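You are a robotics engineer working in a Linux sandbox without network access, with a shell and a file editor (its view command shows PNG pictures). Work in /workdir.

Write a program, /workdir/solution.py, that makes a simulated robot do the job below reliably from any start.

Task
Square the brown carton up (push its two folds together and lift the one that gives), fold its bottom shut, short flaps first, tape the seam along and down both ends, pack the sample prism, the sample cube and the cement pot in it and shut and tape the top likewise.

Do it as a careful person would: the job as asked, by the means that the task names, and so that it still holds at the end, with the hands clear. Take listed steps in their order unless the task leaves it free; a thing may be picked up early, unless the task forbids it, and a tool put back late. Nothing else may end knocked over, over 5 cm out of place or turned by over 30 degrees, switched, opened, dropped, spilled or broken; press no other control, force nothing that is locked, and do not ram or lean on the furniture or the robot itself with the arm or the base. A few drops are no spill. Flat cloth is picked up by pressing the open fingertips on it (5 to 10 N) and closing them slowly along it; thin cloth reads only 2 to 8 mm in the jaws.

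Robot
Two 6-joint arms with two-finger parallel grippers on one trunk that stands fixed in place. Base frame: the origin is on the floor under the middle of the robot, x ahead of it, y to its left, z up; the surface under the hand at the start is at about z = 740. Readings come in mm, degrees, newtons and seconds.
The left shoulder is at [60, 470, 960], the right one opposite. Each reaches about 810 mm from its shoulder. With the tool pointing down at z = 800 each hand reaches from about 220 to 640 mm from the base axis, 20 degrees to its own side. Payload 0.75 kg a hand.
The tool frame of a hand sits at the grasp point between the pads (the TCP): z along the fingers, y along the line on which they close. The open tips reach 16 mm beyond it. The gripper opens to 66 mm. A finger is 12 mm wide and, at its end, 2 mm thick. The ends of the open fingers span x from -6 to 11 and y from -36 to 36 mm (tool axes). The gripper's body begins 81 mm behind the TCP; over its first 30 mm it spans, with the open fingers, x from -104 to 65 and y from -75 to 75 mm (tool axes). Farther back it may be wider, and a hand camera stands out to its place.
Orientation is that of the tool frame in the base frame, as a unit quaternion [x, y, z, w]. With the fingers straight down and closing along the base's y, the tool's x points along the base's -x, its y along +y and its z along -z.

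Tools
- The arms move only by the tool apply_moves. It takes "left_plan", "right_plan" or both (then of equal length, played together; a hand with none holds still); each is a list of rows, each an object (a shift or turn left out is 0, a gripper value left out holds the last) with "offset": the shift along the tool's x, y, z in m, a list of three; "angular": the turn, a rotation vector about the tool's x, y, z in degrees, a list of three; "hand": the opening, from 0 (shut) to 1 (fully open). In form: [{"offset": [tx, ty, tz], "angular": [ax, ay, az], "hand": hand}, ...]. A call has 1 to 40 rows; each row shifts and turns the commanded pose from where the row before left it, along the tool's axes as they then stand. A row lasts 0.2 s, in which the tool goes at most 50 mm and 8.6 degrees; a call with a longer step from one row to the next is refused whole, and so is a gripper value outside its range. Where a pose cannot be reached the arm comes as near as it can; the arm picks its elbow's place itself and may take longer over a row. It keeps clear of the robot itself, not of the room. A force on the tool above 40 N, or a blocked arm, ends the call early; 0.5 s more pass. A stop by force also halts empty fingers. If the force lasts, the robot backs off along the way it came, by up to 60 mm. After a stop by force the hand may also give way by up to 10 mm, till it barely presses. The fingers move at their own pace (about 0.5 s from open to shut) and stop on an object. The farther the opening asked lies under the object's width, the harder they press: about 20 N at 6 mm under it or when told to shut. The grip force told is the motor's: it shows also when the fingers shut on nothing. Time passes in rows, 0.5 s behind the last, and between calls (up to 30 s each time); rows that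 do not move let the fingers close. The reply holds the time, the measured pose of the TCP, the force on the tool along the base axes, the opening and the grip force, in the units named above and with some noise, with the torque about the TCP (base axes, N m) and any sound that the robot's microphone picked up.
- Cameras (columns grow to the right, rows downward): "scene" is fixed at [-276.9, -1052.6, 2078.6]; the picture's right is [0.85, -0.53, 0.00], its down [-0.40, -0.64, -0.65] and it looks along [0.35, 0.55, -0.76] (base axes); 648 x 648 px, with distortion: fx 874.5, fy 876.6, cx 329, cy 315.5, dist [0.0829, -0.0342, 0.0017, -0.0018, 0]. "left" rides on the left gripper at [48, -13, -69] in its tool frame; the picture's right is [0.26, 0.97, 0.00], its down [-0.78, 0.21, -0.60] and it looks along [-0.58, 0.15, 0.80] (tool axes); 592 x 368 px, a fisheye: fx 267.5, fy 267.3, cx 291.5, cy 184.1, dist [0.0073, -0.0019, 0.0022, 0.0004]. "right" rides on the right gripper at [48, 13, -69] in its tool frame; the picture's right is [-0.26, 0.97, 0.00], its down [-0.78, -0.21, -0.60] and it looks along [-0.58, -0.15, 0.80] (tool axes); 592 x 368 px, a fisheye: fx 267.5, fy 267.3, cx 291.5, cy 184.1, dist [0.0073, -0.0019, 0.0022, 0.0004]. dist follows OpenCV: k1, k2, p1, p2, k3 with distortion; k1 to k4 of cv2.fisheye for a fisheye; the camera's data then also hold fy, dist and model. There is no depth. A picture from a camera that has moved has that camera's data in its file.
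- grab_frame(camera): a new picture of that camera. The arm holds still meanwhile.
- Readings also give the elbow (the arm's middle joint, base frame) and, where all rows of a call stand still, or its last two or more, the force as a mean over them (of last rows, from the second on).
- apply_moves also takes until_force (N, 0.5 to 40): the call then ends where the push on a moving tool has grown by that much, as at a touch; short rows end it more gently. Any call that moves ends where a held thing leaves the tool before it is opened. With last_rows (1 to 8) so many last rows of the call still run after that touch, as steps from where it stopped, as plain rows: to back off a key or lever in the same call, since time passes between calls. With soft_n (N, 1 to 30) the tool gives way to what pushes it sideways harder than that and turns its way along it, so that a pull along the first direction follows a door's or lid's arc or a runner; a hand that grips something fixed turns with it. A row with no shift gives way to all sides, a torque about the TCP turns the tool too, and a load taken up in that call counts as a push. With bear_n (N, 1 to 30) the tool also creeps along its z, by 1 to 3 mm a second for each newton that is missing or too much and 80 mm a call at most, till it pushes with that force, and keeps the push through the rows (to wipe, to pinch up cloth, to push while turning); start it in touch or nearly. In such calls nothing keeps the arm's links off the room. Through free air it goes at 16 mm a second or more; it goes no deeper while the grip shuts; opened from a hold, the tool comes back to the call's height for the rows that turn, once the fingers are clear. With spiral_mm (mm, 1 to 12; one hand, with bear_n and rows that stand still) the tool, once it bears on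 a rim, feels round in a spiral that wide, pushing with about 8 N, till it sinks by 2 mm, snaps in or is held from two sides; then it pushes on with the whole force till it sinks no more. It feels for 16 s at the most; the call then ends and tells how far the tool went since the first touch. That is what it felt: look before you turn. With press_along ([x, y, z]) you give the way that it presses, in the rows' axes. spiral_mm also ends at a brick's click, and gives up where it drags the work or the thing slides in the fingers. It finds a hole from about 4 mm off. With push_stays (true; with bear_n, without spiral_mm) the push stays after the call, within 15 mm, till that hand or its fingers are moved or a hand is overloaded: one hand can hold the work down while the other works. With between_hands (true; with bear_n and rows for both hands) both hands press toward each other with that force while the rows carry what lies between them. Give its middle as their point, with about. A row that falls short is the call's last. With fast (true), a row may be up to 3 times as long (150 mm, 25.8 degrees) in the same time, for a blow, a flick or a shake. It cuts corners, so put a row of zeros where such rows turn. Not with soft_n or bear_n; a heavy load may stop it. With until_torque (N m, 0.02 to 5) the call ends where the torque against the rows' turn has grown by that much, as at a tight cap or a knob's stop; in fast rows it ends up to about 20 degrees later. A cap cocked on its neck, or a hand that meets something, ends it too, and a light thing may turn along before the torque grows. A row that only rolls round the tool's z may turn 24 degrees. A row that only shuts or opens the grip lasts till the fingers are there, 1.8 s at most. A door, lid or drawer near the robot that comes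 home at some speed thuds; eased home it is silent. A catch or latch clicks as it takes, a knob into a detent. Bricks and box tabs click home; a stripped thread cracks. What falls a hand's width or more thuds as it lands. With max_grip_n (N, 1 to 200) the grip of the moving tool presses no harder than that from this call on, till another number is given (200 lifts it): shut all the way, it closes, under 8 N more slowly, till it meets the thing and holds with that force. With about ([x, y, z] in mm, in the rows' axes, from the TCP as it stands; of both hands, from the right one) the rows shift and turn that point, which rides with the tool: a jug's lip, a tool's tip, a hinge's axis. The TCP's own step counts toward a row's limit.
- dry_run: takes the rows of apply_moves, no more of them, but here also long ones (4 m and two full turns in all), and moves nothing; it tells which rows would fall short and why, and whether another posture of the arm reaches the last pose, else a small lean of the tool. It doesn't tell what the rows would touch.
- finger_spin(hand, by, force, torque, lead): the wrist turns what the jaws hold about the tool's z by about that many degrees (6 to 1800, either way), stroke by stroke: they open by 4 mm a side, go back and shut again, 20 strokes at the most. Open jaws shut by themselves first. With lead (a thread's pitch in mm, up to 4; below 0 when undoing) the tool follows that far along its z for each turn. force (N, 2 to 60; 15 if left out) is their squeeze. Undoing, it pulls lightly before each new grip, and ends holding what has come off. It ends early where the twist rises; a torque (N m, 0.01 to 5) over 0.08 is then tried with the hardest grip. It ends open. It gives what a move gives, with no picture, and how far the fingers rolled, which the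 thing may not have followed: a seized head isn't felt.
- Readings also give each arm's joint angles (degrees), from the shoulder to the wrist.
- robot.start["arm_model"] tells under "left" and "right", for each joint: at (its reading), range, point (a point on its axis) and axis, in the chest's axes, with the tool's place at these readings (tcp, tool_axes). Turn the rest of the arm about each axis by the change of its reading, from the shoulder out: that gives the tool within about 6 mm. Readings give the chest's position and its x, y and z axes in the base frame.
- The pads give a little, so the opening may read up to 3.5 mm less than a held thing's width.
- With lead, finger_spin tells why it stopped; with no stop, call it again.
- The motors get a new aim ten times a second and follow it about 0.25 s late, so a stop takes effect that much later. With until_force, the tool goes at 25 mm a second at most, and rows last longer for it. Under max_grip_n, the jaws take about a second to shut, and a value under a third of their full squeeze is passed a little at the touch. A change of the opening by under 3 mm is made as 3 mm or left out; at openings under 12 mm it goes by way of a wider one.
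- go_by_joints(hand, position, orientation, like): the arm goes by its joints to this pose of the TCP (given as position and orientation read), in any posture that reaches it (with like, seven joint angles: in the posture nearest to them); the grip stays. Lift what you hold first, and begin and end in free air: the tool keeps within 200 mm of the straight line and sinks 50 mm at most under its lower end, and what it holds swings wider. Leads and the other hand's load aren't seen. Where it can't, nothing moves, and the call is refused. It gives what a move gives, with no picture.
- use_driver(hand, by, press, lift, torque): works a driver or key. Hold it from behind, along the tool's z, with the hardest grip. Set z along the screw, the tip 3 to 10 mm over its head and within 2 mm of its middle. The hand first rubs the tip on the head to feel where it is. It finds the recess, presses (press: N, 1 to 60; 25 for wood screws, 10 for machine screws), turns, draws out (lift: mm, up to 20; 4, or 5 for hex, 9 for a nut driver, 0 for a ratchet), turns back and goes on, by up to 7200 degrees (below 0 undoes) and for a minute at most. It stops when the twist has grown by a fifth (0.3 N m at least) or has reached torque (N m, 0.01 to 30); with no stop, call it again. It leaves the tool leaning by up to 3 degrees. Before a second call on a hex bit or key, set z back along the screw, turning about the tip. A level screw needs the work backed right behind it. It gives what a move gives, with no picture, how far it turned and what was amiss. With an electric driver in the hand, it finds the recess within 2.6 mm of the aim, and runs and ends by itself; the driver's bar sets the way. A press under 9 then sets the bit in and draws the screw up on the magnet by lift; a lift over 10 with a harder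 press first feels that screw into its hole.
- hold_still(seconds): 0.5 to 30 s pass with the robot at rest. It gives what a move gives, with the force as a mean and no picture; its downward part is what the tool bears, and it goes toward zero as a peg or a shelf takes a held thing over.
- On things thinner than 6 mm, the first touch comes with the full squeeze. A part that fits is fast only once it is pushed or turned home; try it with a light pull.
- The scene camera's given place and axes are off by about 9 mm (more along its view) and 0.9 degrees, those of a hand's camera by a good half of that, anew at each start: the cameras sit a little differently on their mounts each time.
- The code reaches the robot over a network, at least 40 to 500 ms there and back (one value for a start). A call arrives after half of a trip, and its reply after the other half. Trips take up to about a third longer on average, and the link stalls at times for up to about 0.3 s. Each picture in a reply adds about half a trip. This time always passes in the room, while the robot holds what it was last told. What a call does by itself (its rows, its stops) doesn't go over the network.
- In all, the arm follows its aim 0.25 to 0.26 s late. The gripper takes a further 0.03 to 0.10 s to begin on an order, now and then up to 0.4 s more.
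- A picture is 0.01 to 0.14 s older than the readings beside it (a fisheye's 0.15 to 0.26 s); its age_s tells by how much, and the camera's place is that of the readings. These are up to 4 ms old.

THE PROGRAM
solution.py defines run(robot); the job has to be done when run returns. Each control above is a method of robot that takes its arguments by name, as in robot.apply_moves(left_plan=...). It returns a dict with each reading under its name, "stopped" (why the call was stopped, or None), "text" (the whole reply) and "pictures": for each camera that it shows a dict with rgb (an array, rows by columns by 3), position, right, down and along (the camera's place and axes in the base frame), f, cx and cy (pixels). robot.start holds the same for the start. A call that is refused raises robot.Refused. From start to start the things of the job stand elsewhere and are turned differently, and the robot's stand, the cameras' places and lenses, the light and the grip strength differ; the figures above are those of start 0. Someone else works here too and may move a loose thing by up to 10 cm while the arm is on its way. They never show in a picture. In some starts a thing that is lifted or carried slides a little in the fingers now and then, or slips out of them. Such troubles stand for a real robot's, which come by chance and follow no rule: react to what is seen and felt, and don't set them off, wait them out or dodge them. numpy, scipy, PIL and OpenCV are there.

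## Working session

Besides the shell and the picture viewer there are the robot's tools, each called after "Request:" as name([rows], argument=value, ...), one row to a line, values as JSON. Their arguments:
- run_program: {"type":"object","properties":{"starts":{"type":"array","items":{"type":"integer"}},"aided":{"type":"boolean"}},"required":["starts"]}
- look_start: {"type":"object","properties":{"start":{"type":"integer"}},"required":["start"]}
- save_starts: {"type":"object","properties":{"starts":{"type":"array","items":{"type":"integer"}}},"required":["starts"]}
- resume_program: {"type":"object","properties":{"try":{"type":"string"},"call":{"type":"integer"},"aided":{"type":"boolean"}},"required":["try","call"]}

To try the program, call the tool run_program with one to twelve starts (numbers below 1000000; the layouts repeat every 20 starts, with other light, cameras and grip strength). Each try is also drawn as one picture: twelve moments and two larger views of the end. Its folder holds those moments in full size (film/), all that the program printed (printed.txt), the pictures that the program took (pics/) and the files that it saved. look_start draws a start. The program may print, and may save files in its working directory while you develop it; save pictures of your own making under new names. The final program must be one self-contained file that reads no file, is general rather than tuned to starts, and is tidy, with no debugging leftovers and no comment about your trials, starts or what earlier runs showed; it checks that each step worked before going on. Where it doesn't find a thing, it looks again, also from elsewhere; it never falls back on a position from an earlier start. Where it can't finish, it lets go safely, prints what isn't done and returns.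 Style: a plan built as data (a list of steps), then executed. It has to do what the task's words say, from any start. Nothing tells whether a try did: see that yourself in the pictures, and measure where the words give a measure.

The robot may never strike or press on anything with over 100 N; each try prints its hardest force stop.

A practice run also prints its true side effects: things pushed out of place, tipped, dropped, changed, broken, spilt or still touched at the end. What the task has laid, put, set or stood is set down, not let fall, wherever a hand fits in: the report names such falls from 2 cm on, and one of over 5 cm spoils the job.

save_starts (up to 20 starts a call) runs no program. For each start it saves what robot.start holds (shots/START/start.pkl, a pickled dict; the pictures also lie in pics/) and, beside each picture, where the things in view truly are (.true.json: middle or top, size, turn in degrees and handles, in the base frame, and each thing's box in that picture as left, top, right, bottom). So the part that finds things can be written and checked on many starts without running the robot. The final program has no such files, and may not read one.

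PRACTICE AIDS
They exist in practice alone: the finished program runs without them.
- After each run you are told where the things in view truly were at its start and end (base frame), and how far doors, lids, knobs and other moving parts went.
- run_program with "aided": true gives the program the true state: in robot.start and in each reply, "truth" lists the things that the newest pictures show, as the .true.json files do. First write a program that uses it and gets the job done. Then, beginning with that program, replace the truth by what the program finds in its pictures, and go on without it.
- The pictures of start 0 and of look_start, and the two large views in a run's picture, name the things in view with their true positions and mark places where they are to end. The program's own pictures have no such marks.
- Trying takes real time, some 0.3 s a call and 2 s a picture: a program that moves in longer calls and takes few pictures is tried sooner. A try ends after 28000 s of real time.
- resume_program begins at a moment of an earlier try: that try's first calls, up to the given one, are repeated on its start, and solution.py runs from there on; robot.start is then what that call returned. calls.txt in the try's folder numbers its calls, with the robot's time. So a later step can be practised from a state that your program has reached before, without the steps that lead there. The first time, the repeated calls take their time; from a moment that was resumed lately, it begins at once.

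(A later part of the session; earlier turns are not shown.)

View /workdir/tmp/m2.png

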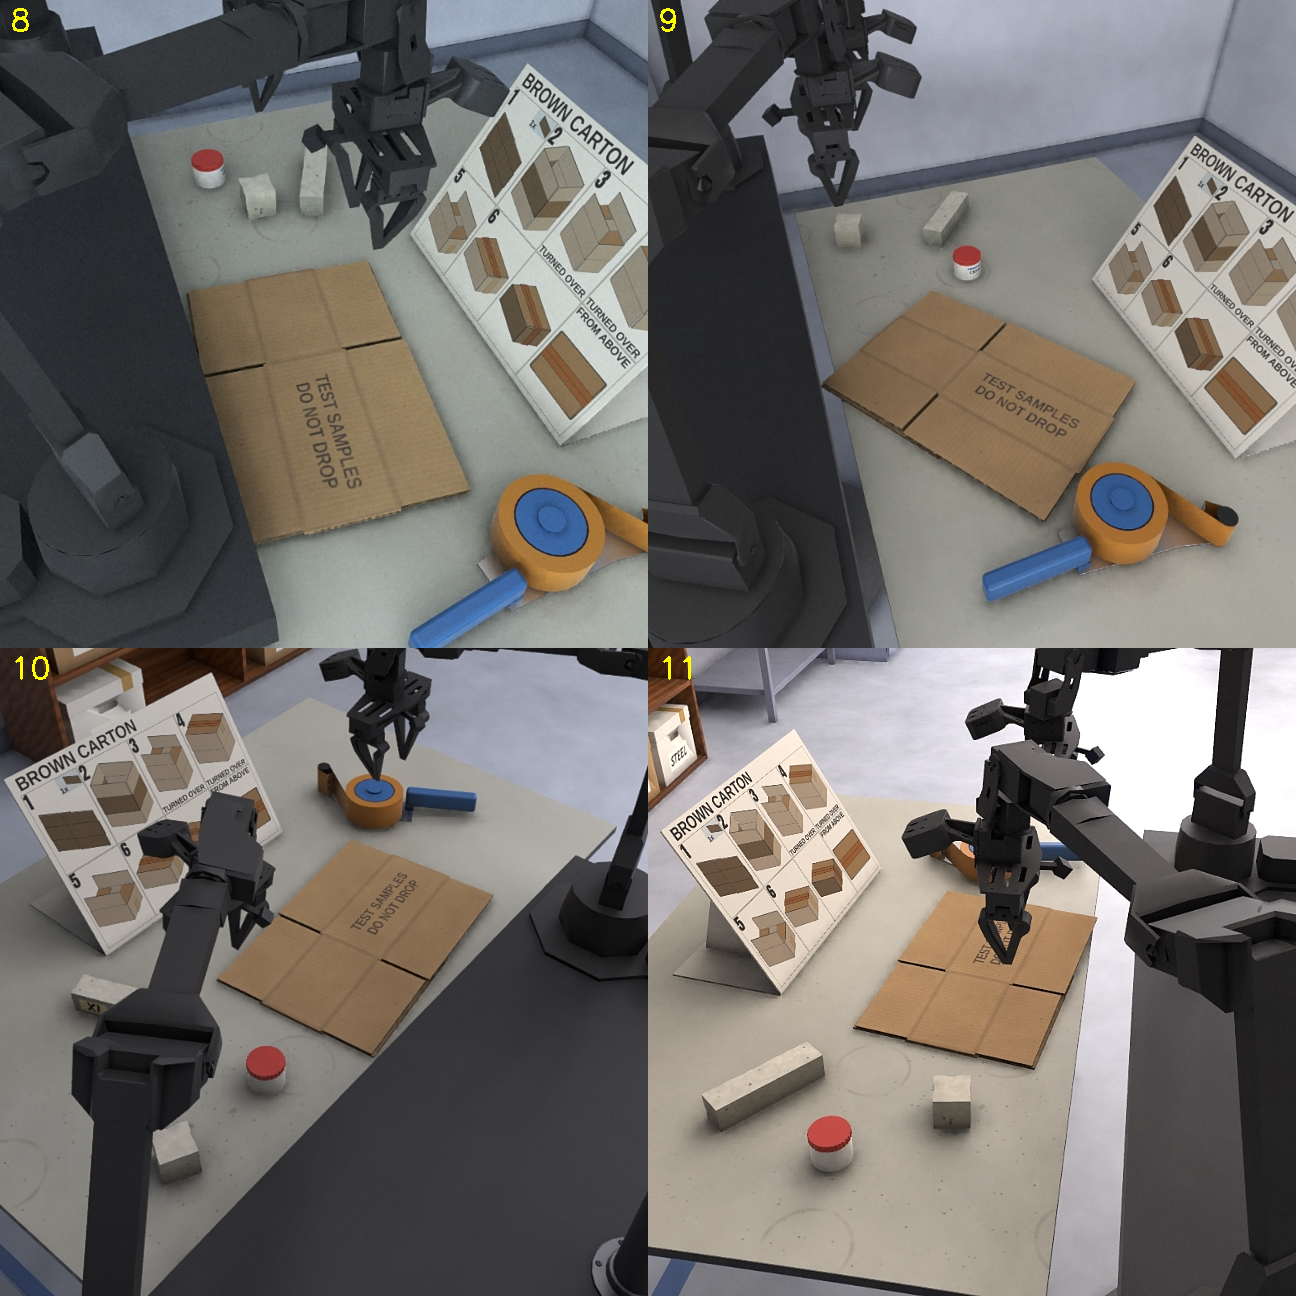

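View /workdir/tmp/m4.png

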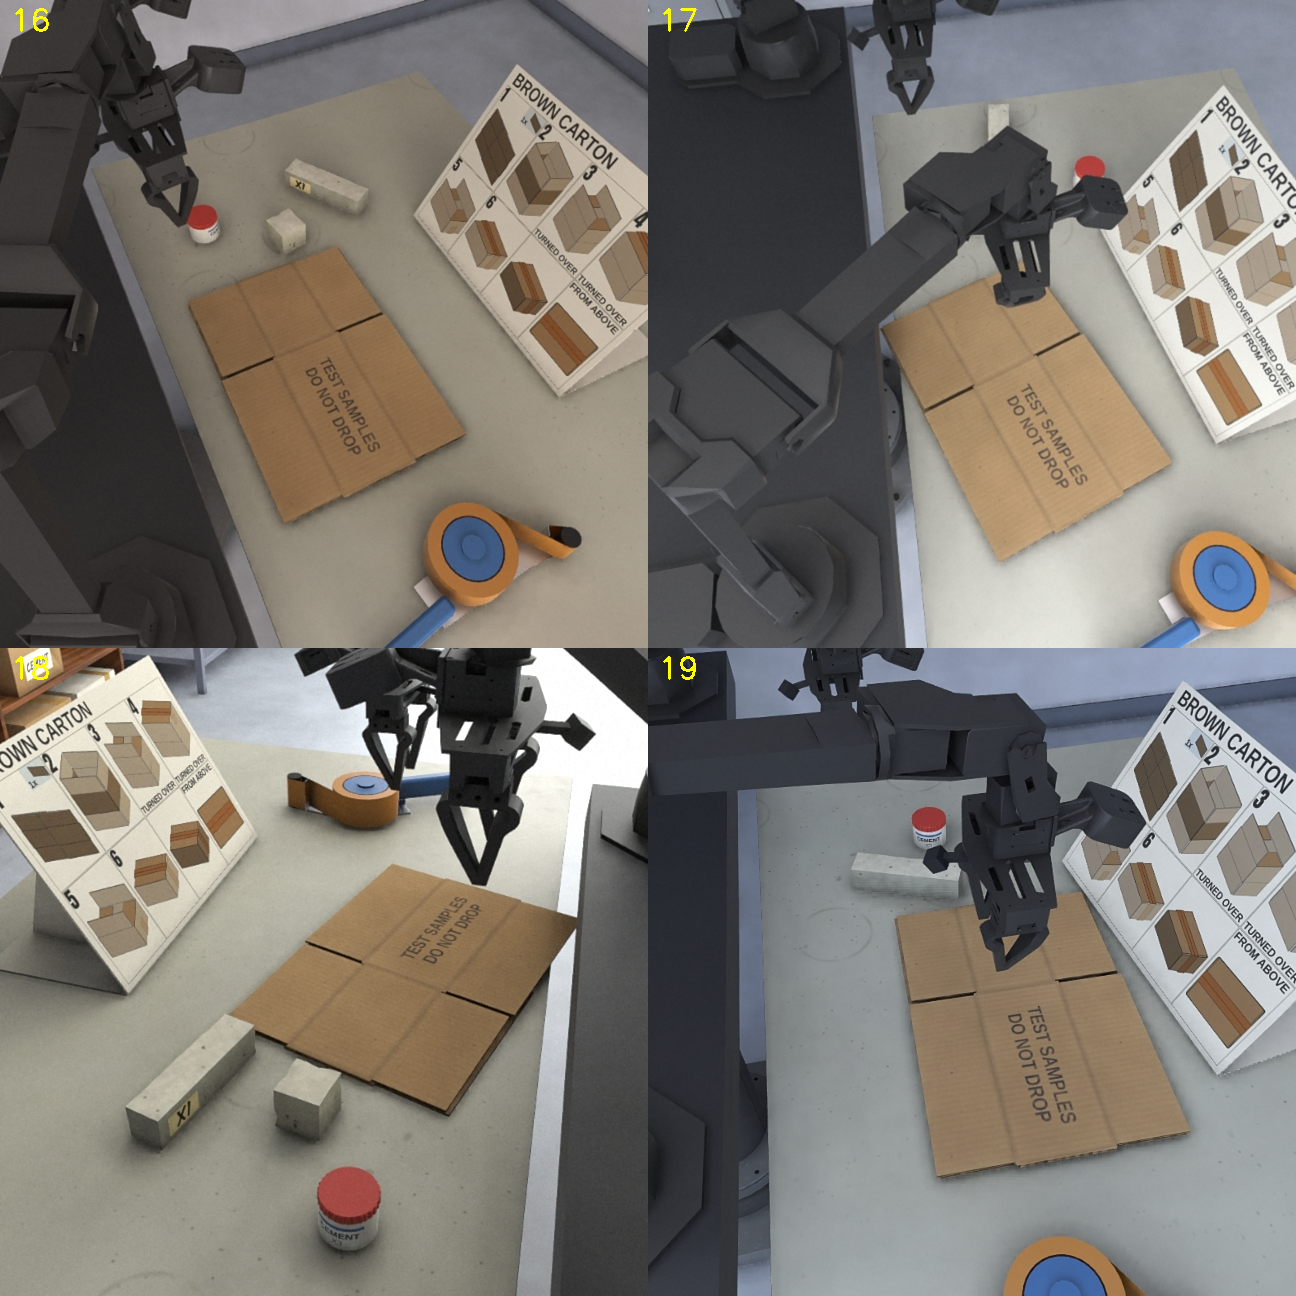

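```bash
cd /workdir; python3 -c "
import pickle, numpy as np, cv2
def im(s,c='scene'): return pickle.load(open(f'shots/{s}/start.pkl','rb'))['pictures'][c]['rgb'][:,:,::-1].copy()
a=im(6)[100:480,390:648]; b=im(7)[0:300,50:350]
a=cv2.resize(a,None,fx=3,fy=3,interpolation=cv2.INTER_CUBIC); b=cv2.resize(b,None,fx=3.8,fy=3.8,interpolation=cv2.INTER_CUBIC)
cv2.imwrite('tmp/a.png',np.hstack([a,b[:1140]]))
r=[im(9)[440:620,320:620],im(6)[470:648,280:580],im(10)[80:200,300:500],im(18)[100:200,270:470],im(7)[20:170,380:600], im(5)[380:540,380:620]]
r=[cv2.resize(x,(750,450),interpolation=cv2.INTER_CUBIC) for x in r]
cv2.imwrite('tmp/b.png',np.vstack([np.hstack(r[0:2]),np.hstack(r[2:4]),np.hstack(r[4:6])]))
"; cat shots/5/pics/000_scene.true.json | python3 -c "
import json,sys
for t in json.load(sys.stdin)['things']: print(t)"
```

```text
{'name': 'brown carton', 'centre': [286.0, -157.0, 742.0], 'size': [240.0, 111.0, 4.0], 'yaw': -66.0, 'tilt': 0, 'foot_top_z': [740.0, 743.0]}
{'name': 'sample prism', 'centre': [571.0, 40.0, 760.0], 'size': [160.0, 40.0, 40.0], 'yaw': -162.0, 'tilt': 0, 'foot_top_z': [740.0, 780.0], 'box': [350, 192, 406, 237]}
{'name': 'brown carton inside', 'top': [240.0, -177.0, 828.0], 'size': [228.0, 158.0], 'yaw': -66.0}
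{'name': 'sample cube', 'centre': [393.0, 43.0, 765.0], 'size': [50.0, 50.0, 50.0], 'yaw': 62.0, 'tilt': 0, 'foot_top_z': [740.0, 790.0], 'box': [294, 211, 320, 246]}
{'name': 'cement pot', 'centre': [323.0, 146.0, 763.0], 'size': [54.0, 54.0, 46.0], 'yaw': -66.0, 'tilt': 0, 'foot_top_z': [740.0, 786.0], 'box': [265, 196, 273, 223]}
{'name': 'brown carton back wall', 'centre': [354.0, -313.0, 752.0], 'moves': 'turns', 'axis': [-0.92, -0.4, 0.0], 'pivot': [402.0, -423.0, 750.0], 'now': 178.0, 'shut_open': [90.0, 0.0], 'box': [292, 311, 440, 431]}
{'name': 'brown carton right wall', 'centre': [368.0, -345.0, 745.0], 'moves': 'turns', 'axis': [-0.92, -0.4, 0.0], 'pivot': [334.0, -267.0, 743.0], 'now': 2.0, 'shut_open': [90.0, 0.0], 'box': [400, 388, 438, 430]}
{'name': 'brown carton back top flap', 'centre': [444.0, -273.0, 752.0], 'handles': [[476.0, -259.0, 752.0]], 'moves': 'turns', 'axis': [-0.4, 0.92, 0.0], 'pivot': [405.0, -290.0, 752.0], 'now': 0.0, 'shut_open': [90.0, 0.0], 'box': [335, 287, 466, 384]}
{'name': 'brown carton right top flap', 'centre': [455.0, -307.0, 745.0], 'handles': [[487.0, -293.0, 745.0]], 'moves': 'turns', 'axis': [0.4, -0.92, 0.03], 'pivot': [415.0, -324.0, 745.0], 'now': -0.0, 'shut_open': [90.0, 0.0], 'box': [439, 358, 464, 384]}
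{'name': 'brown carton left top flap', 'centre': [359.0, -87.0, 749.0], 'handles': [[391.0, -73.0, 749.0]], 'moves': 'turns', 'axis': [-0.4, 0.92, -0.03], 'pivot': [319.0, -104.0, 749.0], 'now': 0.0, 'shut_open': [90.0, 0.0], 'box': [273, 249, 361, 311]}
{'name': 'brown carton back bottom flap', 'centre': [263.0, -352.0, 752.0], 'handles': [[247.0, -402.0, 752.0]], 'moves': 'turns', 'axis': [0.4, -0.92, 0.0], 'pivot': [303.0, -335.0, 752.0], 'now': 0.0, 'shut_open': [90.0, 0.0], 'box': [262, 347, 397, 468]}
{'name': 'brown carton right bottom flap', 'centre': [281.0, -383.0, 745.0], 'handles': [[238.0, -372.0, 744.0]], 'moves': 'turns', 'axis': [-0.4, 0.92, -0.03], 'pivot': [320.0, -366.0, 745.0], 'now': -0.0, 'shut_open': [90.0, 0.0], 'box': [363, 430, 397, 467]}
{'name': 'brown carton left wall', 'centre': [272.0, -125.0, 749.0], 'moves': 'turns', 'axis': [-0.92, -0.4, 0.0], 'pivot': [306.0, -203.0, 750.0], 'now': 2.0, 'shut_open': [90.0, 0.0], 'box': [232, 270, 333, 345]}
{'name': 'brown carton front top flap', 'centre': [376.0, -117.0, 742.0], 'handles': [[408.0, -103.0, 742.0]], 'moves': 'turns', 'axis': [0.4, -0.92, 0.0], 'pivot': [337.0, -135.0, 742.0], 'now': 0.0, 'shut_open': [90.0, 0.0], 'box': [304, 250, 362, 311]}
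{'name': 'blue tape gun', 'centre': [441.0, -536.0, 769.0], 'size': [307.0, 125.0, 58.0], 'yaw': 9.0, 'tilt': 0, 'foot_top_z': [740.0, 798.0], 'handles': [[351.0, -567.0, 769.0]], 'box': [402, 398, 592, 531]}
{'name': 'brown carton left bottom flap', 'centre': [185.0, -163.0, 749.0], 'handles': [[164.0, -202.0, 750.0]], 'moves': 'turns', 'axis': [0.4, -0.92, 0.03], 'pivot': [224.0, -145.0, 749.0], 'now': 0.0, 'shut_open': [90.0, 0.0], 'box': [232, 299, 292, 371]}
```

View /workdir/tmp/a.png

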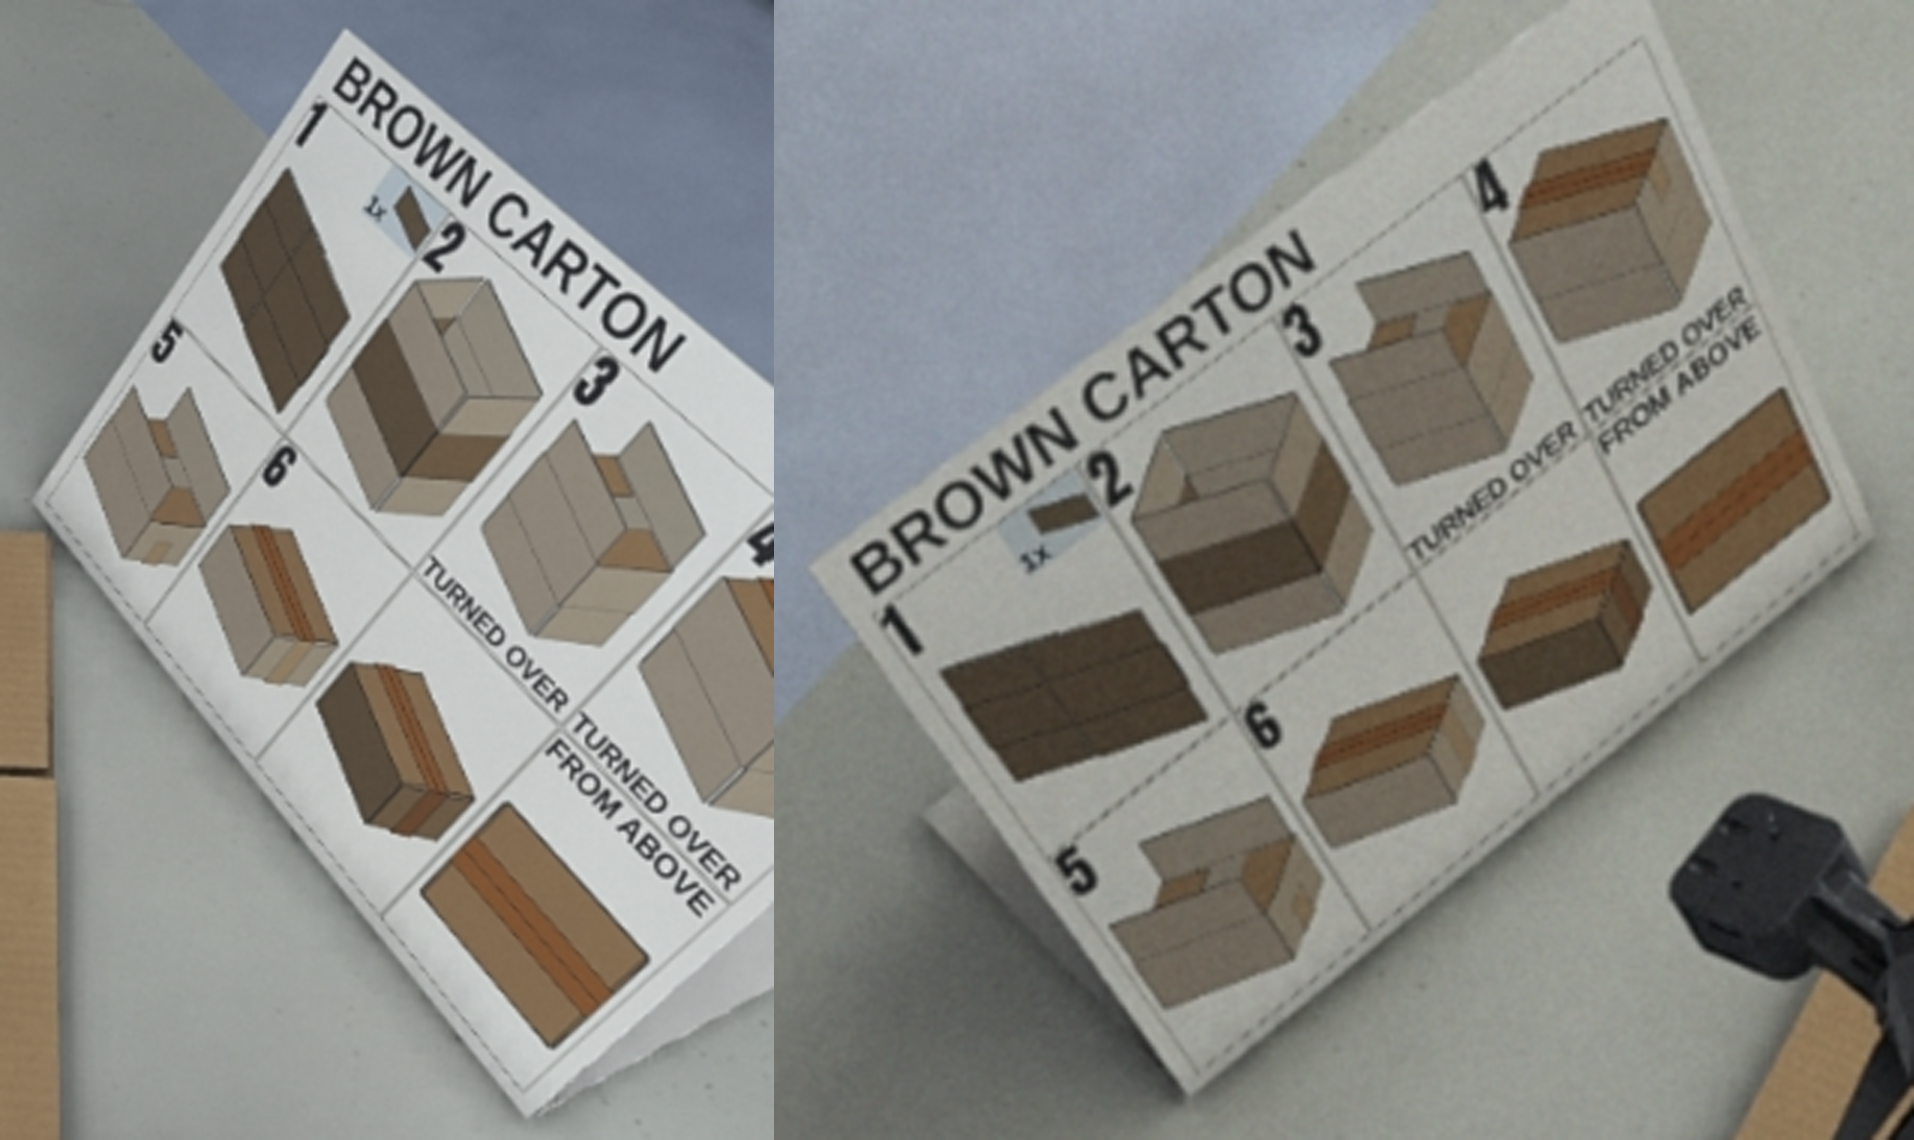

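View /workdir/tmp/b.png

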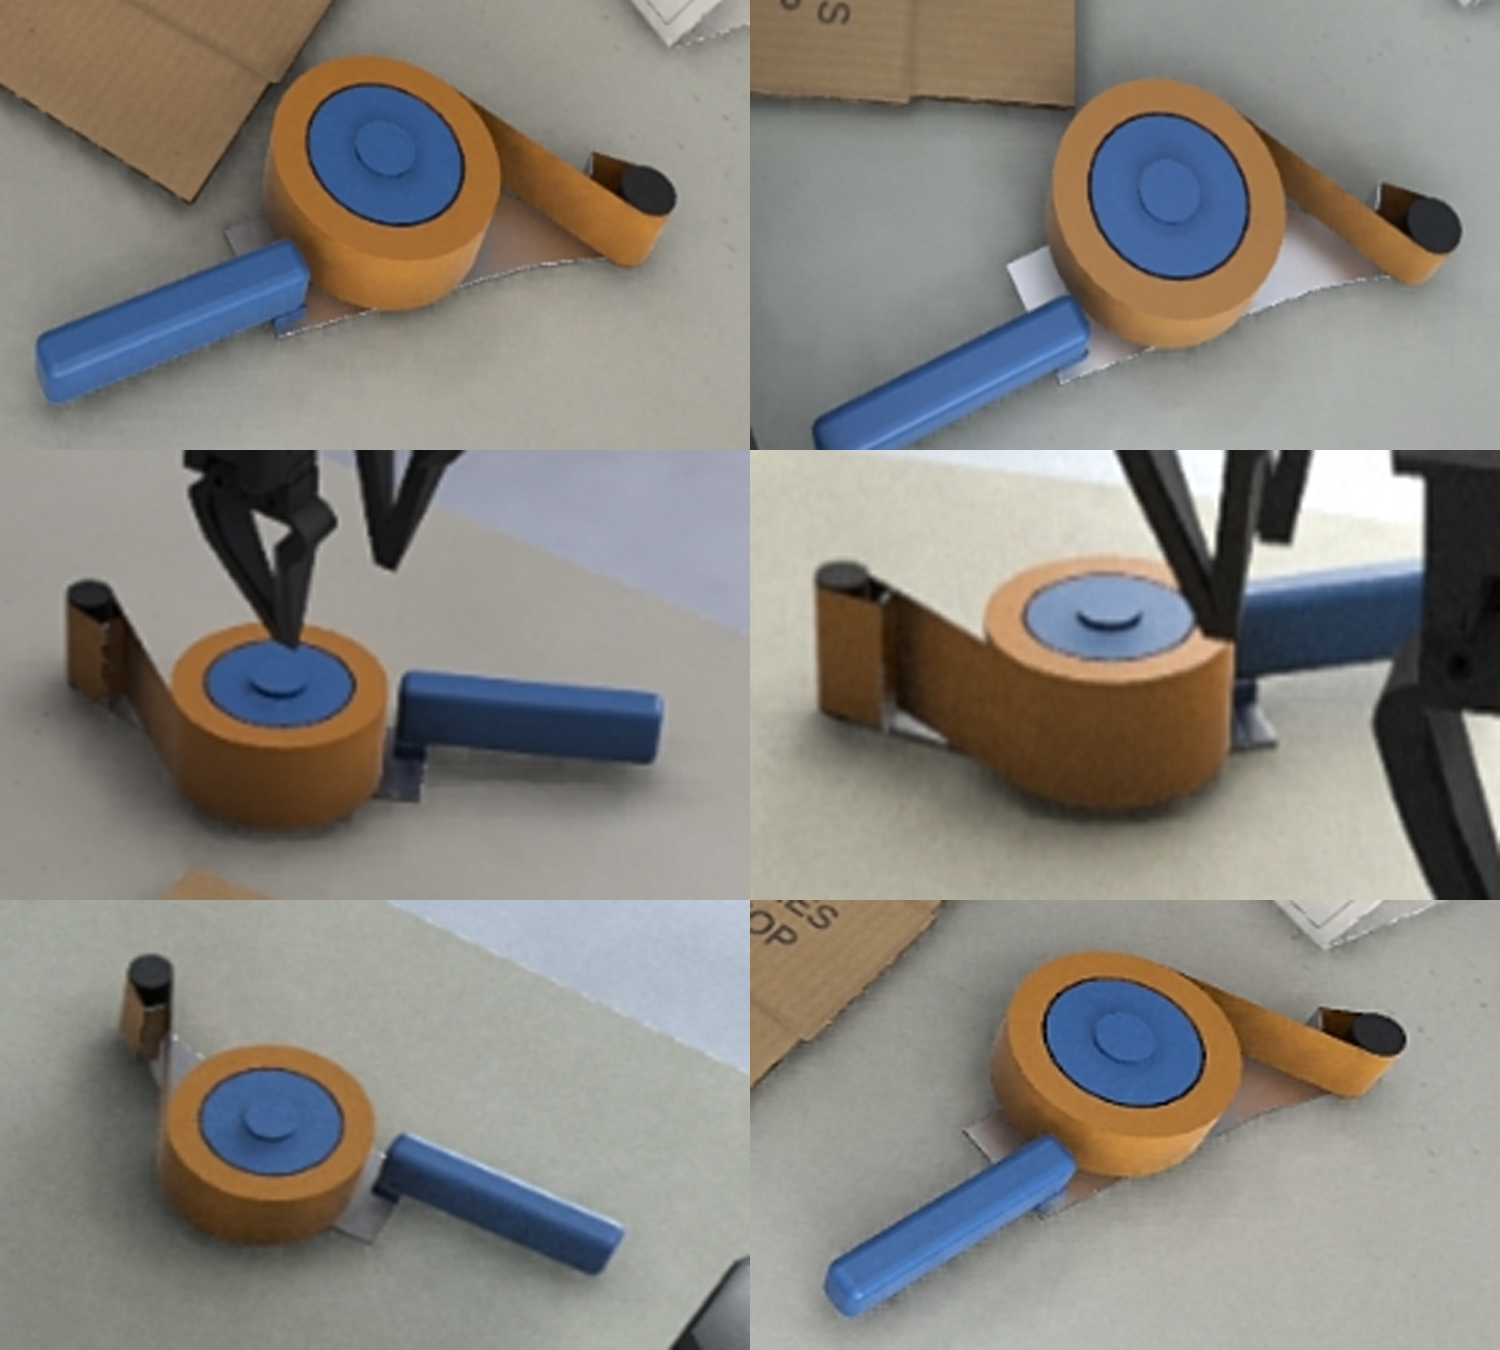

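```bash
mkdir -p /workdir/dev; cd /workdir; python3 -c "import mujoco" 2>&1; pip list 2>/dev/null | head -30; cat > dev/x0.py <<'EOF'
import numpy as np, pickle, time, os
from scipy.spatial.transform import Rotation as Rot
def run(robot):
    print(os.getcwd(), [a for a in dir(robot) if not a.startswith('_')])
    print(robot.start.keys())
    for t in robot.start['truth']['things'] if isinstance(robot.start['truth'],dict) else robot.start['truth']: print(t)
    def show(r): print(r['clock'], r['right_position'], r['right_orientation'], r['right_force'], r['right_joint angles'], r['stopped'], list(r['pictures'].keys()))
    r=robot.apply_moves(right_plan=[{}]); print(r['text']); print(r.keys())
    for i in range(3):
        show(robot.apply_moves(right_plan=[{}]))
    for i in range(3):
        show(robot.apply_moves(right_plan=[{'offset':[0,-0.04,0]}]*3))
        show(robot.apply_moves(right_plan=[{}]*3))
    for i in range(3):
        show(robot.apply_moves(right_plan=[{'offset':[0,0.04,0]}]*3))
        show(robot.apply_moves(right_plan=[{}]*3))
    for i in range(10):
        show(robot.apply_moves(right_plan=[{'offset':[0,-0.002,0]}]))
    r=robot.dry_run(right_plan=[{'offset':[-0.2,0,0]},{'offset':[-0.2,0,0]}]); print(r)
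    r=robot.grab_frame(camera='scene'); print(r['text'], r.keys())
    r=robot.hold_still(seconds=1); print(r['text'], r.keys())
EOF
cp dev/x0.py solution.py
```

```text
(no output)
```

Request:
run_program(starts=[5], aided=true)

```text
start 5: the program ran to its end; ended at 29 s after 29 calls; force stops 0; side effects: none; picture: runs/002_start5/film.png
truly, at the start (base frame, mm): brown carton middle [286.0, -157.0, 742.0], turned -66.0 degrees; sample prism middle [571.0, 40.0, 760.0], turned -162.0 degrees; brown carton inside top [240.0, -177.0, 828.0], turned -66.0 degrees; sample cube middle [393.0, 43.0, 765.0], turned 62.0 degrees; cement pot middle [323.0, 146.0, 763.0], turned -66.0 degrees; brown carton back wall middle [354.0, -313.0, 752.0], turned to 178.0 degrees (shut 90.0, open 0.0); brown carton right wall middle [368.0, -345.0, 745.0], turned to 2.0 degrees (shut 90.0, open 0.0); brown carton back top flap middle [444.0, -273.0, 752.0], turned to 0.0 degrees (shut 90.0, open 0.0); brown carton right top flap middle [455.0, -307.0, 745.0], turned to -0.0 degrees (shut 90.0, open 0.0); brown carton left top flap middle [359.0, -87.0, 749.0], turned to 0.0 degrees (shut 90.0, open 0.0); brown carton back bottom flap middle [263.0, -352.0, 752.0], turned to 0.0 degrees (shut 90.0, open 0.0); brown carton right bottom flap middle [281.0, -383.0, 745.0], turned to -0.0 degrees (shut 90.0, open 0.0); brown carton left wall middle [272.0, -125.0, 749.0], turned to 2.0 degrees (shut 90.0, open 0.0); brown carton front top flap middle [376.0, -117.0, 742.0], turned to 0.0 degrees (shut 90.0, open 0.0); blue tape gun middle [441.0, -536.0, 769.0], turned 9.0 degrees; brown carton left bottom flap middle [185.0, -163.0, 749.0], turned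 to 0.0 degrees (shut 90.0, open 0.0)
truly, at the end (base frame, mm): brown carton middle [286.0, -157.0, 742.0], turned -66.0 degrees; sample prism middle [571.0, 40.0, 760.0], turned -162.0 degrees; brown carton inside top [240.0, -177.0, 828.0], turned -66.0 degrees; sample cube middle [393.0, 43.0, 765.0], turned 62.0 degrees; cement pot middle [323.0, 146.0, 763.0], turned -66.0 degrees; brown carton back wall middle [354.0, -313.0, 752.0], turned to 178.0 degrees (shut 90.0, open 0.0); brown carton right wall middle [368.0, -345.0, 745.0], turned to 2.0 degrees (shut 90.0, open 0.0); brown carton back top flap middle [444.0, -273.0, 752.0], turned to 0.0 degrees (shut 90.0, open 0.0); brown carton right top flap middle [455.0, -307.0, 745.0], turned to -0.0 degrees (shut 90.0, open 0.0); brown carton back bottom flap middle [263.0, -352.0, 752.0], turned to 0.0 degrees (shut 90.0, open 0.0); brown carton left top flap middle [359.0, -87.0, 749.0], turned to 0.0 degrees (shut 90.0, open 0.0); brown carton right bottom flap middle [281.0, -383.0, 745.0], turned to -0.0 degrees (shut 90.0, open 0.0); brown carton left wall middle [272.0, -125.0, 749.0], turned to 2.0 degrees (shut 90.0, open 0.0); brown carton front top flap middle [376.0, -117.0, 742.0], turned to 0.0 degrees (shut 90.0, open 0.0); blue tape gun middle [441.0, -536.0, 769.0], turned 9.0 degrees; brown carton left bottom flap middle [185.0, -163.0, 749.0], turned to 0.0 degrees (shut 90.0, open 0.0)
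truly, parts that move: brown carton back wall turns from 90 (shut) to 0 (open) degrees: 178 at the start, 178 to 178 on the way, 178 at the end; brown carton right wall turns from 90 (shut) to 0 (open) degrees: 2 at the start, 2 to 2 on the way, 2 at the end; brown carton back top flap turns from 90 (shut) to 0 (open) degrees: 0 at the start, 0 to 0 on the way, 0 at the end; brown carton right top flap turns from 90 (shut) to 0 (open) degrees: -0 at the start, -0 to -0 on the way, -0 at the end; brown carton left top flap turns from 90 (shut) to 0 (open) degrees: 0 at the start, 0 to 0 on the way, 0 at the end; brown carton back bottom flap turns from 90 (shut) to 0 (open) degrees: 0 at the start, 0 to 0 on the way, 0 at the end; brown carton right bottom flap turns from 90 (shut) to 0 (open) degrees: -0 at the start, -0 to -0 on the way, -0 at the end; brown carton left wall turns from 90 (shut) to 0 (open) degrees: 2 at the start, 2 to 2 on the way, 2 at the end
entre': [359.0, -87.0, 749.0], 'handles': [[391.0, -73.0, 749.0]], 'moves': 'turns', 'axis': [-0.4, 0.92, -0.03], 'pivot': [319.0, -104.0, 749.0], 'now': 0.0, 'shut_open': [90.0, 0.0]}, {'name': 'brown carton right bottom flap', 'centre': [281.0, -383.0, 745.0], 'handles': [[238.0, -372.0, 744.0]], 'moves': 'turns', 'axis': [-0.4, 0.92, -0.03], 'pivot': [320.0, -366.0, 745.0], 'now': -0.0, 'shut_open': [90.0, 0.0]}, {'name': 'brown carton left wall', 'centre': [272.0, -125.0, 749.0], 'moves': 'turns', 'axis': [-0.92, -0.4, 0.0], 'pivot': [306.0, -203.0, 750.0], 'now': 2.0, 'shut_open': [90.0, 0.0]}, {'name': 'brown carton front top flap', 'centre': [376.0, -117.0, 742.0], 'handles': [[408.0, -103.0, 742.0]], 'moves': 'turns', 'axis': [0.4, -0.92, 0.0], 'pivot': [337.0, -135.0, 742.0], 'now': 0.0, 'shut_open':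 [90.0, 0.0]}, {'name': 'blue tape gun', 'centre': [441.0, -536.0, 769.0], 'size': [307.0, 125.0, 58.0], 'yaw': 9.0, 'tilt': 0, 'foot_top_z': [740.0, 798.0], 'handles': [[351.0, -567.0, 769.0]]}, {'name': 'brown carton left bottom flap', 'centre': [185.0, -163.0, 749.0], 'handles': [[164.0, -202.0, 750.0]], 'moves': 'turns', 'axis': [0.4, -0.92, 0.03], 'pivot': [224.0, -145.0, 749.0], 'now': 0.0, 'shut_open': [90.0, 0.0]}], 'pictures': {}}
taken dict_keys(['stopped', 'text', 'taken', 'truth', 'pictures'])
clock: 29.0
left_position: [287.9, 21.0, 1051.3]
left_orientation: [0.003, 1.0, 0.007, -0.004]
left_force: [0.4, 0.3, 0.1]
left_mean force: [0.0, -0.03, 0.15]
left_moment: [0.01, -0.02, 0.0]
left_width: 66.1
left_gripper_force: 0.1
left_joint angles: [63.1, 33.7, 0.0, 41.9, 0.1, 105.3, 62.7]
left_elbow: [157.9, 277.1, 1176.9]
right_position: [380.7, -338.0, 1059.3]
right_orientation: [-0.002, 1.0, -0.003, -0.01]
right_force: [4.1, 2.0, 1.5]
right_mean force: [3.98, 1.86, 1.44]
right_moment: [0.0, 0.07, -0.04]
right_width: 66.1
right_gripper_force: 0.1
right_joint angles: [22.3, -1.7, 0.0, 92.2, 0.1, 90.6, 22.1]
right_elbow: [107.1, -450.9, 1262.0]
chest position: [-0.2, 0.0, 960.1]
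chest axes: [[1.0, 0.0, 0.0], [0.0, 1.0, 0.0], [0.0, 0.0, 1.0]] dict_keys(['stopped', 'text', 'clock', 'left_position', 'left_orientation', 'left_force', 'left_mean force', 'left_moment', 'left_width', 'left_gripper_force', 'left_joint angles', 'left_elbow', 'right_position', 'right_orientation', 'right_force', 'right_mean force', 'right_moment', 'right_width', 'right_gripper_force', 'right_joint angles', 'right_elbow', 'chest position', 'chest axes', 'truth', 'pictures'])
```

```bash
cd /workdir; ls -R runs | head -40; cut -c1-260 runs/002_start5/printed.txt | grep -v "^{'name" | head -90; cat runs/002_start5/calls.txt | head -40
```

```text
runs:
002_start5

runs/002_start5:
calls.txt
film
film.png
pics
printed.txt
solution.py

runs/002_start5/film:
00_0s.png
01_6s.png
02_6s.png
03_11s.png
04_16s.png
05_16s.png
06_21s.png
07_21s.png
08_26s.png
09_27s.png
10_27s.png
11_29s.png

runs/002_start5/pics:
000_left.json
000_left.png
000_right.json
000_right.png
000_scene.json
000_scene.png
033_scene.json
033_scene.png
/workdir/runs/002_start5 ['Refused', 'start']
dict_keys(['stopped', 'text', 'clock', 'left_position', 'left_orientation', 'left_force', 'left_moment', 'left_width', 'left_gripper_force', 'left_joint angles', 'left_elbow', 'right_position', 'right_orientation', 'right_force', 'right_moment', 'right_width',
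clock: 0.8
left_position: [287.7, 21.2, 1051.3]
left_orientation: [0.003, 1.0, 0.008, -0.004]
left_force: [0.2, 0.0, 0.1]
left_mean force: [0.07, -0.44, 0.35]
left_moment: [0.04, 0.03, 0.02]
left_width: 66.1
left_gripper_force: 0.0
left_joint angles: [63.1, 33.7, 0.0, 41.9, 0.0, 105.4, 62.7]
left_elbow: [157.9, 277.1, 1176.9]
right_position: [379.9, -320.4, 1062.1]
right_orientation: [-0.002, 1.0, -0.003, -0.007]
right_force: [-2.5, -0.7, -1.1]
right_mean force: [-1.42, -0.61, -1.31]
right_moment: [0.08, -0.1, 0.01]
right_width: 66.1
right_gripper_force: 0.1
right_joint angles: [25.0, -0.7, 0.0, 90.5, 0.1, 91.1, 24.8]
right_elbow: [111.1, -446.0, 1261.1]
right joints allow a turn about the tool's z of: [150.0, -200.0]
chest position: [-0.2, 0.0, 960.1]
chest axes: [[1.0, 0.0, 0.0], [0.0, 1.0, 0.0], [0.0, 0.0, 1.0]]
dict_keys(['stopped', 'text', 'clock', 'left_position', 'left_orientation', 'left_force', 'left_mean force', 'left_moment', 'left_width', 'left_gripper_force', 'left_joint angles', 'left_elbow', 'right_position', 'right_orientation', 'right_force', 'right_mean
1.7 [380.0, -320.4, 1062.2] [-0.002, 1.0, -0.003, -0.007] [-2.3, -1.6, -1.6] [25.0, -0.7, 0.0, 90.5, 0.1, 91.1, 24.8] None []
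2.5 [380.0, -320.4, 1062.3] [-0.002, 1.0, -0.003, -0.007] [-3.8, -1.1, -2.1] [25.0, -0.7, 0.0, 90.4, 0.1, 91.1, 24.8] None []
3.4 [380.1, -320.4, 1062.4] [-0.002, 1.0, -0.003, -0.007] [-2.8, -0.9, -1.8] [25.0, -0.7, 0.0, 90.4, 0.1, 91.1, 24.8] None []
4.7 [383.3, -439.6, 1060.8] [0.0, 1.0, -0.001, -0.011] [4.3, 0.0, 1.7] [5.3, -5.8, 0.0, 96.6, 0.1, 90.5, 5.3] None []
5.9 [382.9, -439.7, 1060.7] [0.0, 1.0, 0.0, -0.01] [3.3, -0.4, 1.1] [5.3, -5.9, 0.0, 96.7, 0.1, 90.4, 5.2] None []
7.2 [378.1, -560.7, 1062.5] [0.0, 1.0, 0.003, -0.004] [-2.9, 0.1, -1.5] [-16.0, -5.0, 0.0, 95.4, 0.1, 90.3, -16.0] None []
8.4 [378.6, -560.7, 1062.6] [-0.001, 1.0, 0.003, -0.004] [-2.5, 0.6, -2.2] [-16.0, -5.0, 0.0, 95.3, 0.1, 90.3, -16.1] None []
9.7 [380.5, -680.3, 1059.5] [0.0, 1.0, 0.004, -0.004] [-3.1, 1.4, -2.4] [-33.4, 5.0, 0.0, 83.9, 0.2, 91.8, -33.4] None []
10.9 [381.0, -680.6, 1059.6] [-0.001, 1.0, 0.004, -0.004] [-3.2, 1.9, -2.5] [-33.4, 5.1, 0.0, 83.8, 0.2, 91.8, -33.5] None []
12.2 [382.8, -560.2, 1057.4] [-0.004, 1.0, 0.005, -0.01] [3.1, -2.1, 0.8] [-15.8, -3.8, 0.0, 95.0, 0.2, 90.1, -16.2] None []
13.4 [382.5, -560.1, 1057.2] [-0.003, 1.0, 0.005, -0.01] [3.6, -1.1, 2.1] [-15.8, -3.8, 0.0, 95.1, 0.2, 90.0, -16.1] None []
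14.7 [382.1, -439.2, 1059.4] [-0.003, 1.0, 0.002, -0.01] [3.6, -0.5, 1.1] [5.3, -6.1, 0.0, 97.2, 0.3, 90.0, 4.9] None []
15.9 [382.0, -439.3, 1059.5] [-0.003, 1.0, 0.002, -0.01] [3.5, 0.2, -0.2] [5.3, -6.1, 0.0, 97.2, 0.3, 90.0, 5.0] None []
17.2 [379.7, -317.9, 1062.4] [-0.004, 1.0, -0.001, -0.004] [-2.8, -1.0, -1.8] [25.4, -0.8, 0.0, 90.5, 0.2, 90.8, 25.0] None []
18.4 [379.9, -317.8, 1062.6] [-0.003, 1.0, -0.001, -0.004] [-2.9, -1.4, -2.4] [25.4, -0.7, 0.0, 90.4, 0.1, 90.8, 25.0] None []
19.3 [380.1, -318.5, 1062.5] [-0.002, 1.0, -0.001, -0.003] [-1.1, -0.8, 0.5] [25.3, -0.7, 0.0, 90.4, 0.1, 90.8, 25.0] None []
20.2 [381.4, -320.9, 1062.6] [-0.001, 1.0, -0.001, -0.004] [1.6, 1.4, 0.7] [24.8, -0.7, 0.0, 90.4, 0.1, 90.8, 24.7] None []
21.0 [381.6, -323.6, 1062.0] [-0.002, 1.0, -0.001, -0.005] [2.7, 1.1, 1.8] [24.4, -0.7, 0.0, 90.6, 0.1, 90.8, 24.2] None []
21.9 [381.9, -325.7, 1060.8] [-0.002, 1.0, -0.002, -0.007] [2.9, 1.8, 1.9] [24.1, -0.7, 0.0, 90.8, 0.1, 90.8, 23.9] None []
22.7 [381.8, -327.9, 1059.3] [-0.001, 1.0, -0.003, -0.009] [4.3, 1.2, 1.9] [23.8, -0.7, 0.0, 91.0, 0.1, 90.8, 23.6] None []
23.6 [382.0, -330.3, 1059.0] [-0.001, 1.0, -0.003, -0.009] [4.1, 1.7, 0.9] [23.4, -0.8, 0.0, 91.3, 0.1, 90.8, 23.3] None []
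24.4 [382.3, -331.8, 1059.2] [-0.001, 1.0, -0.003, -0.009] [4.3, 1.7, 1.1] [23.2, -0.9, 0.0, 91.3, 0.1, 90.8, 23.0] None []
25.2 [381.5, -334.4, 1058.9] [-0.002, 1.0, -0.004, -0.01] [4.1, 2.1, 1.3] [22.8, -1.2, 0.0, 91.7, 0.1, 90.8, 22.6] None []
26.1 [380.8, -335.4, 1058.6] [-0.002, 1.0, -0.004, -0.009] [4.1, 1.2, 1.7] [22.7, -1.4, 0.0, 92.0, 0.1, 90.7, 22.5] None []
26.9 [380.9, -337.9, 1059.4] [-0.002, 1.0, -0.003, -0.009] [4.8, 2.4, 2.1] [22.3, -1.6, 0.0, 92.1, 0.1, 90.7, 22.1] None []
{'stopped': None, 'text': 'right hand would fall short: row 1, 2 (row 1: the arm is stretched; short by 13.0 mm and 0.0 degrees; no clear posture reaches the last pose from here)', 'right hand would fall short': 'row 1, 2 (row 1: the arm is stretched; short by
taken dict_keys(['stopped', 'text', 'taken', 'truth', 'pictures'])
clock: 29.0
left_position: [287.9, 21.0, 1051.3]
left_orientation: [0.003, 1.0, 0.007, -0.004]
left_force: [0.4, 0.3, 0.1]
left_mean force: [0.0, -0.03, 0.15]
left_moment: [0.01, -0.02, 0.0]
left_width: 66.1
left_gripper_force: 0.1
left_joint angles: [63.1, 33.7, 0.0, 41.9, 0.1, 105.3, 62.7]
left_elbow: [157.9, 277.1, 1176.9]
right_position: [380.7, -338.0, 1059.3]
right_orientation: [-0.002, 1.0, -0.003, -0.01]
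right_force: [4.1, 2.0, 1.5]
right_mean force: [3.98, 1.86, 1.44]
right_moment: [0.0, 0.07, -0.04]
right_width: 66.1
right_gripper_force: 0.1
right_joint angles: [22.3, -1.7, 0.0, 92.2, 0.1, 90.6, 22.1]
right_elbow: [107.1, -450.9, 1262.0]
chest position: [-0.2, 0.0, 960.1]
chest axes: [[1.0, 0.0, 0.0], [0.0, 1.0, 0.0], [0.0, 0.0, 1.0]] dict_keys(['stopped', 'text', 'clock', 'left_position', 'left_orientation', 'left_force', 'left_mean force', 'left_moment', 'left_width', 'left_gripper_force', 'left_joint angles', 'left_elbow', '
1 0.8 s apply_moves
2 1.7 s apply_moves
3 2.5 s apply_moves
4 3.4 s apply_moves
5 4.7 s apply_moves
6 5.9 s apply_moves
7 7.2 s apply_moves
8 8.4 s apply_moves
9 9.7 s apply_moves
10 10.9 s apply_moves
11 12.2 s apply_moves
12 13.4 s apply_moves
13 14.7 s apply_moves
14 15.9 s apply_moves
15 17.2 s apply_moves
16 18.4 s apply_moves
17 19.3 s apply_moves
18 20.2 s apply_moves
19 21.0 s apply_moves
20 21.9 s apply_moves
21 22.7 s apply_moves
22 23.6 s apply_moves
23 24.4 s apply_moves
24 25.2 s apply_moves
25 26.1 s apply_moves
26 26.9 s apply_moves
27 27.1 s dry_run
28 27.2 s grab_frame
29 29.0 s hold_still
```

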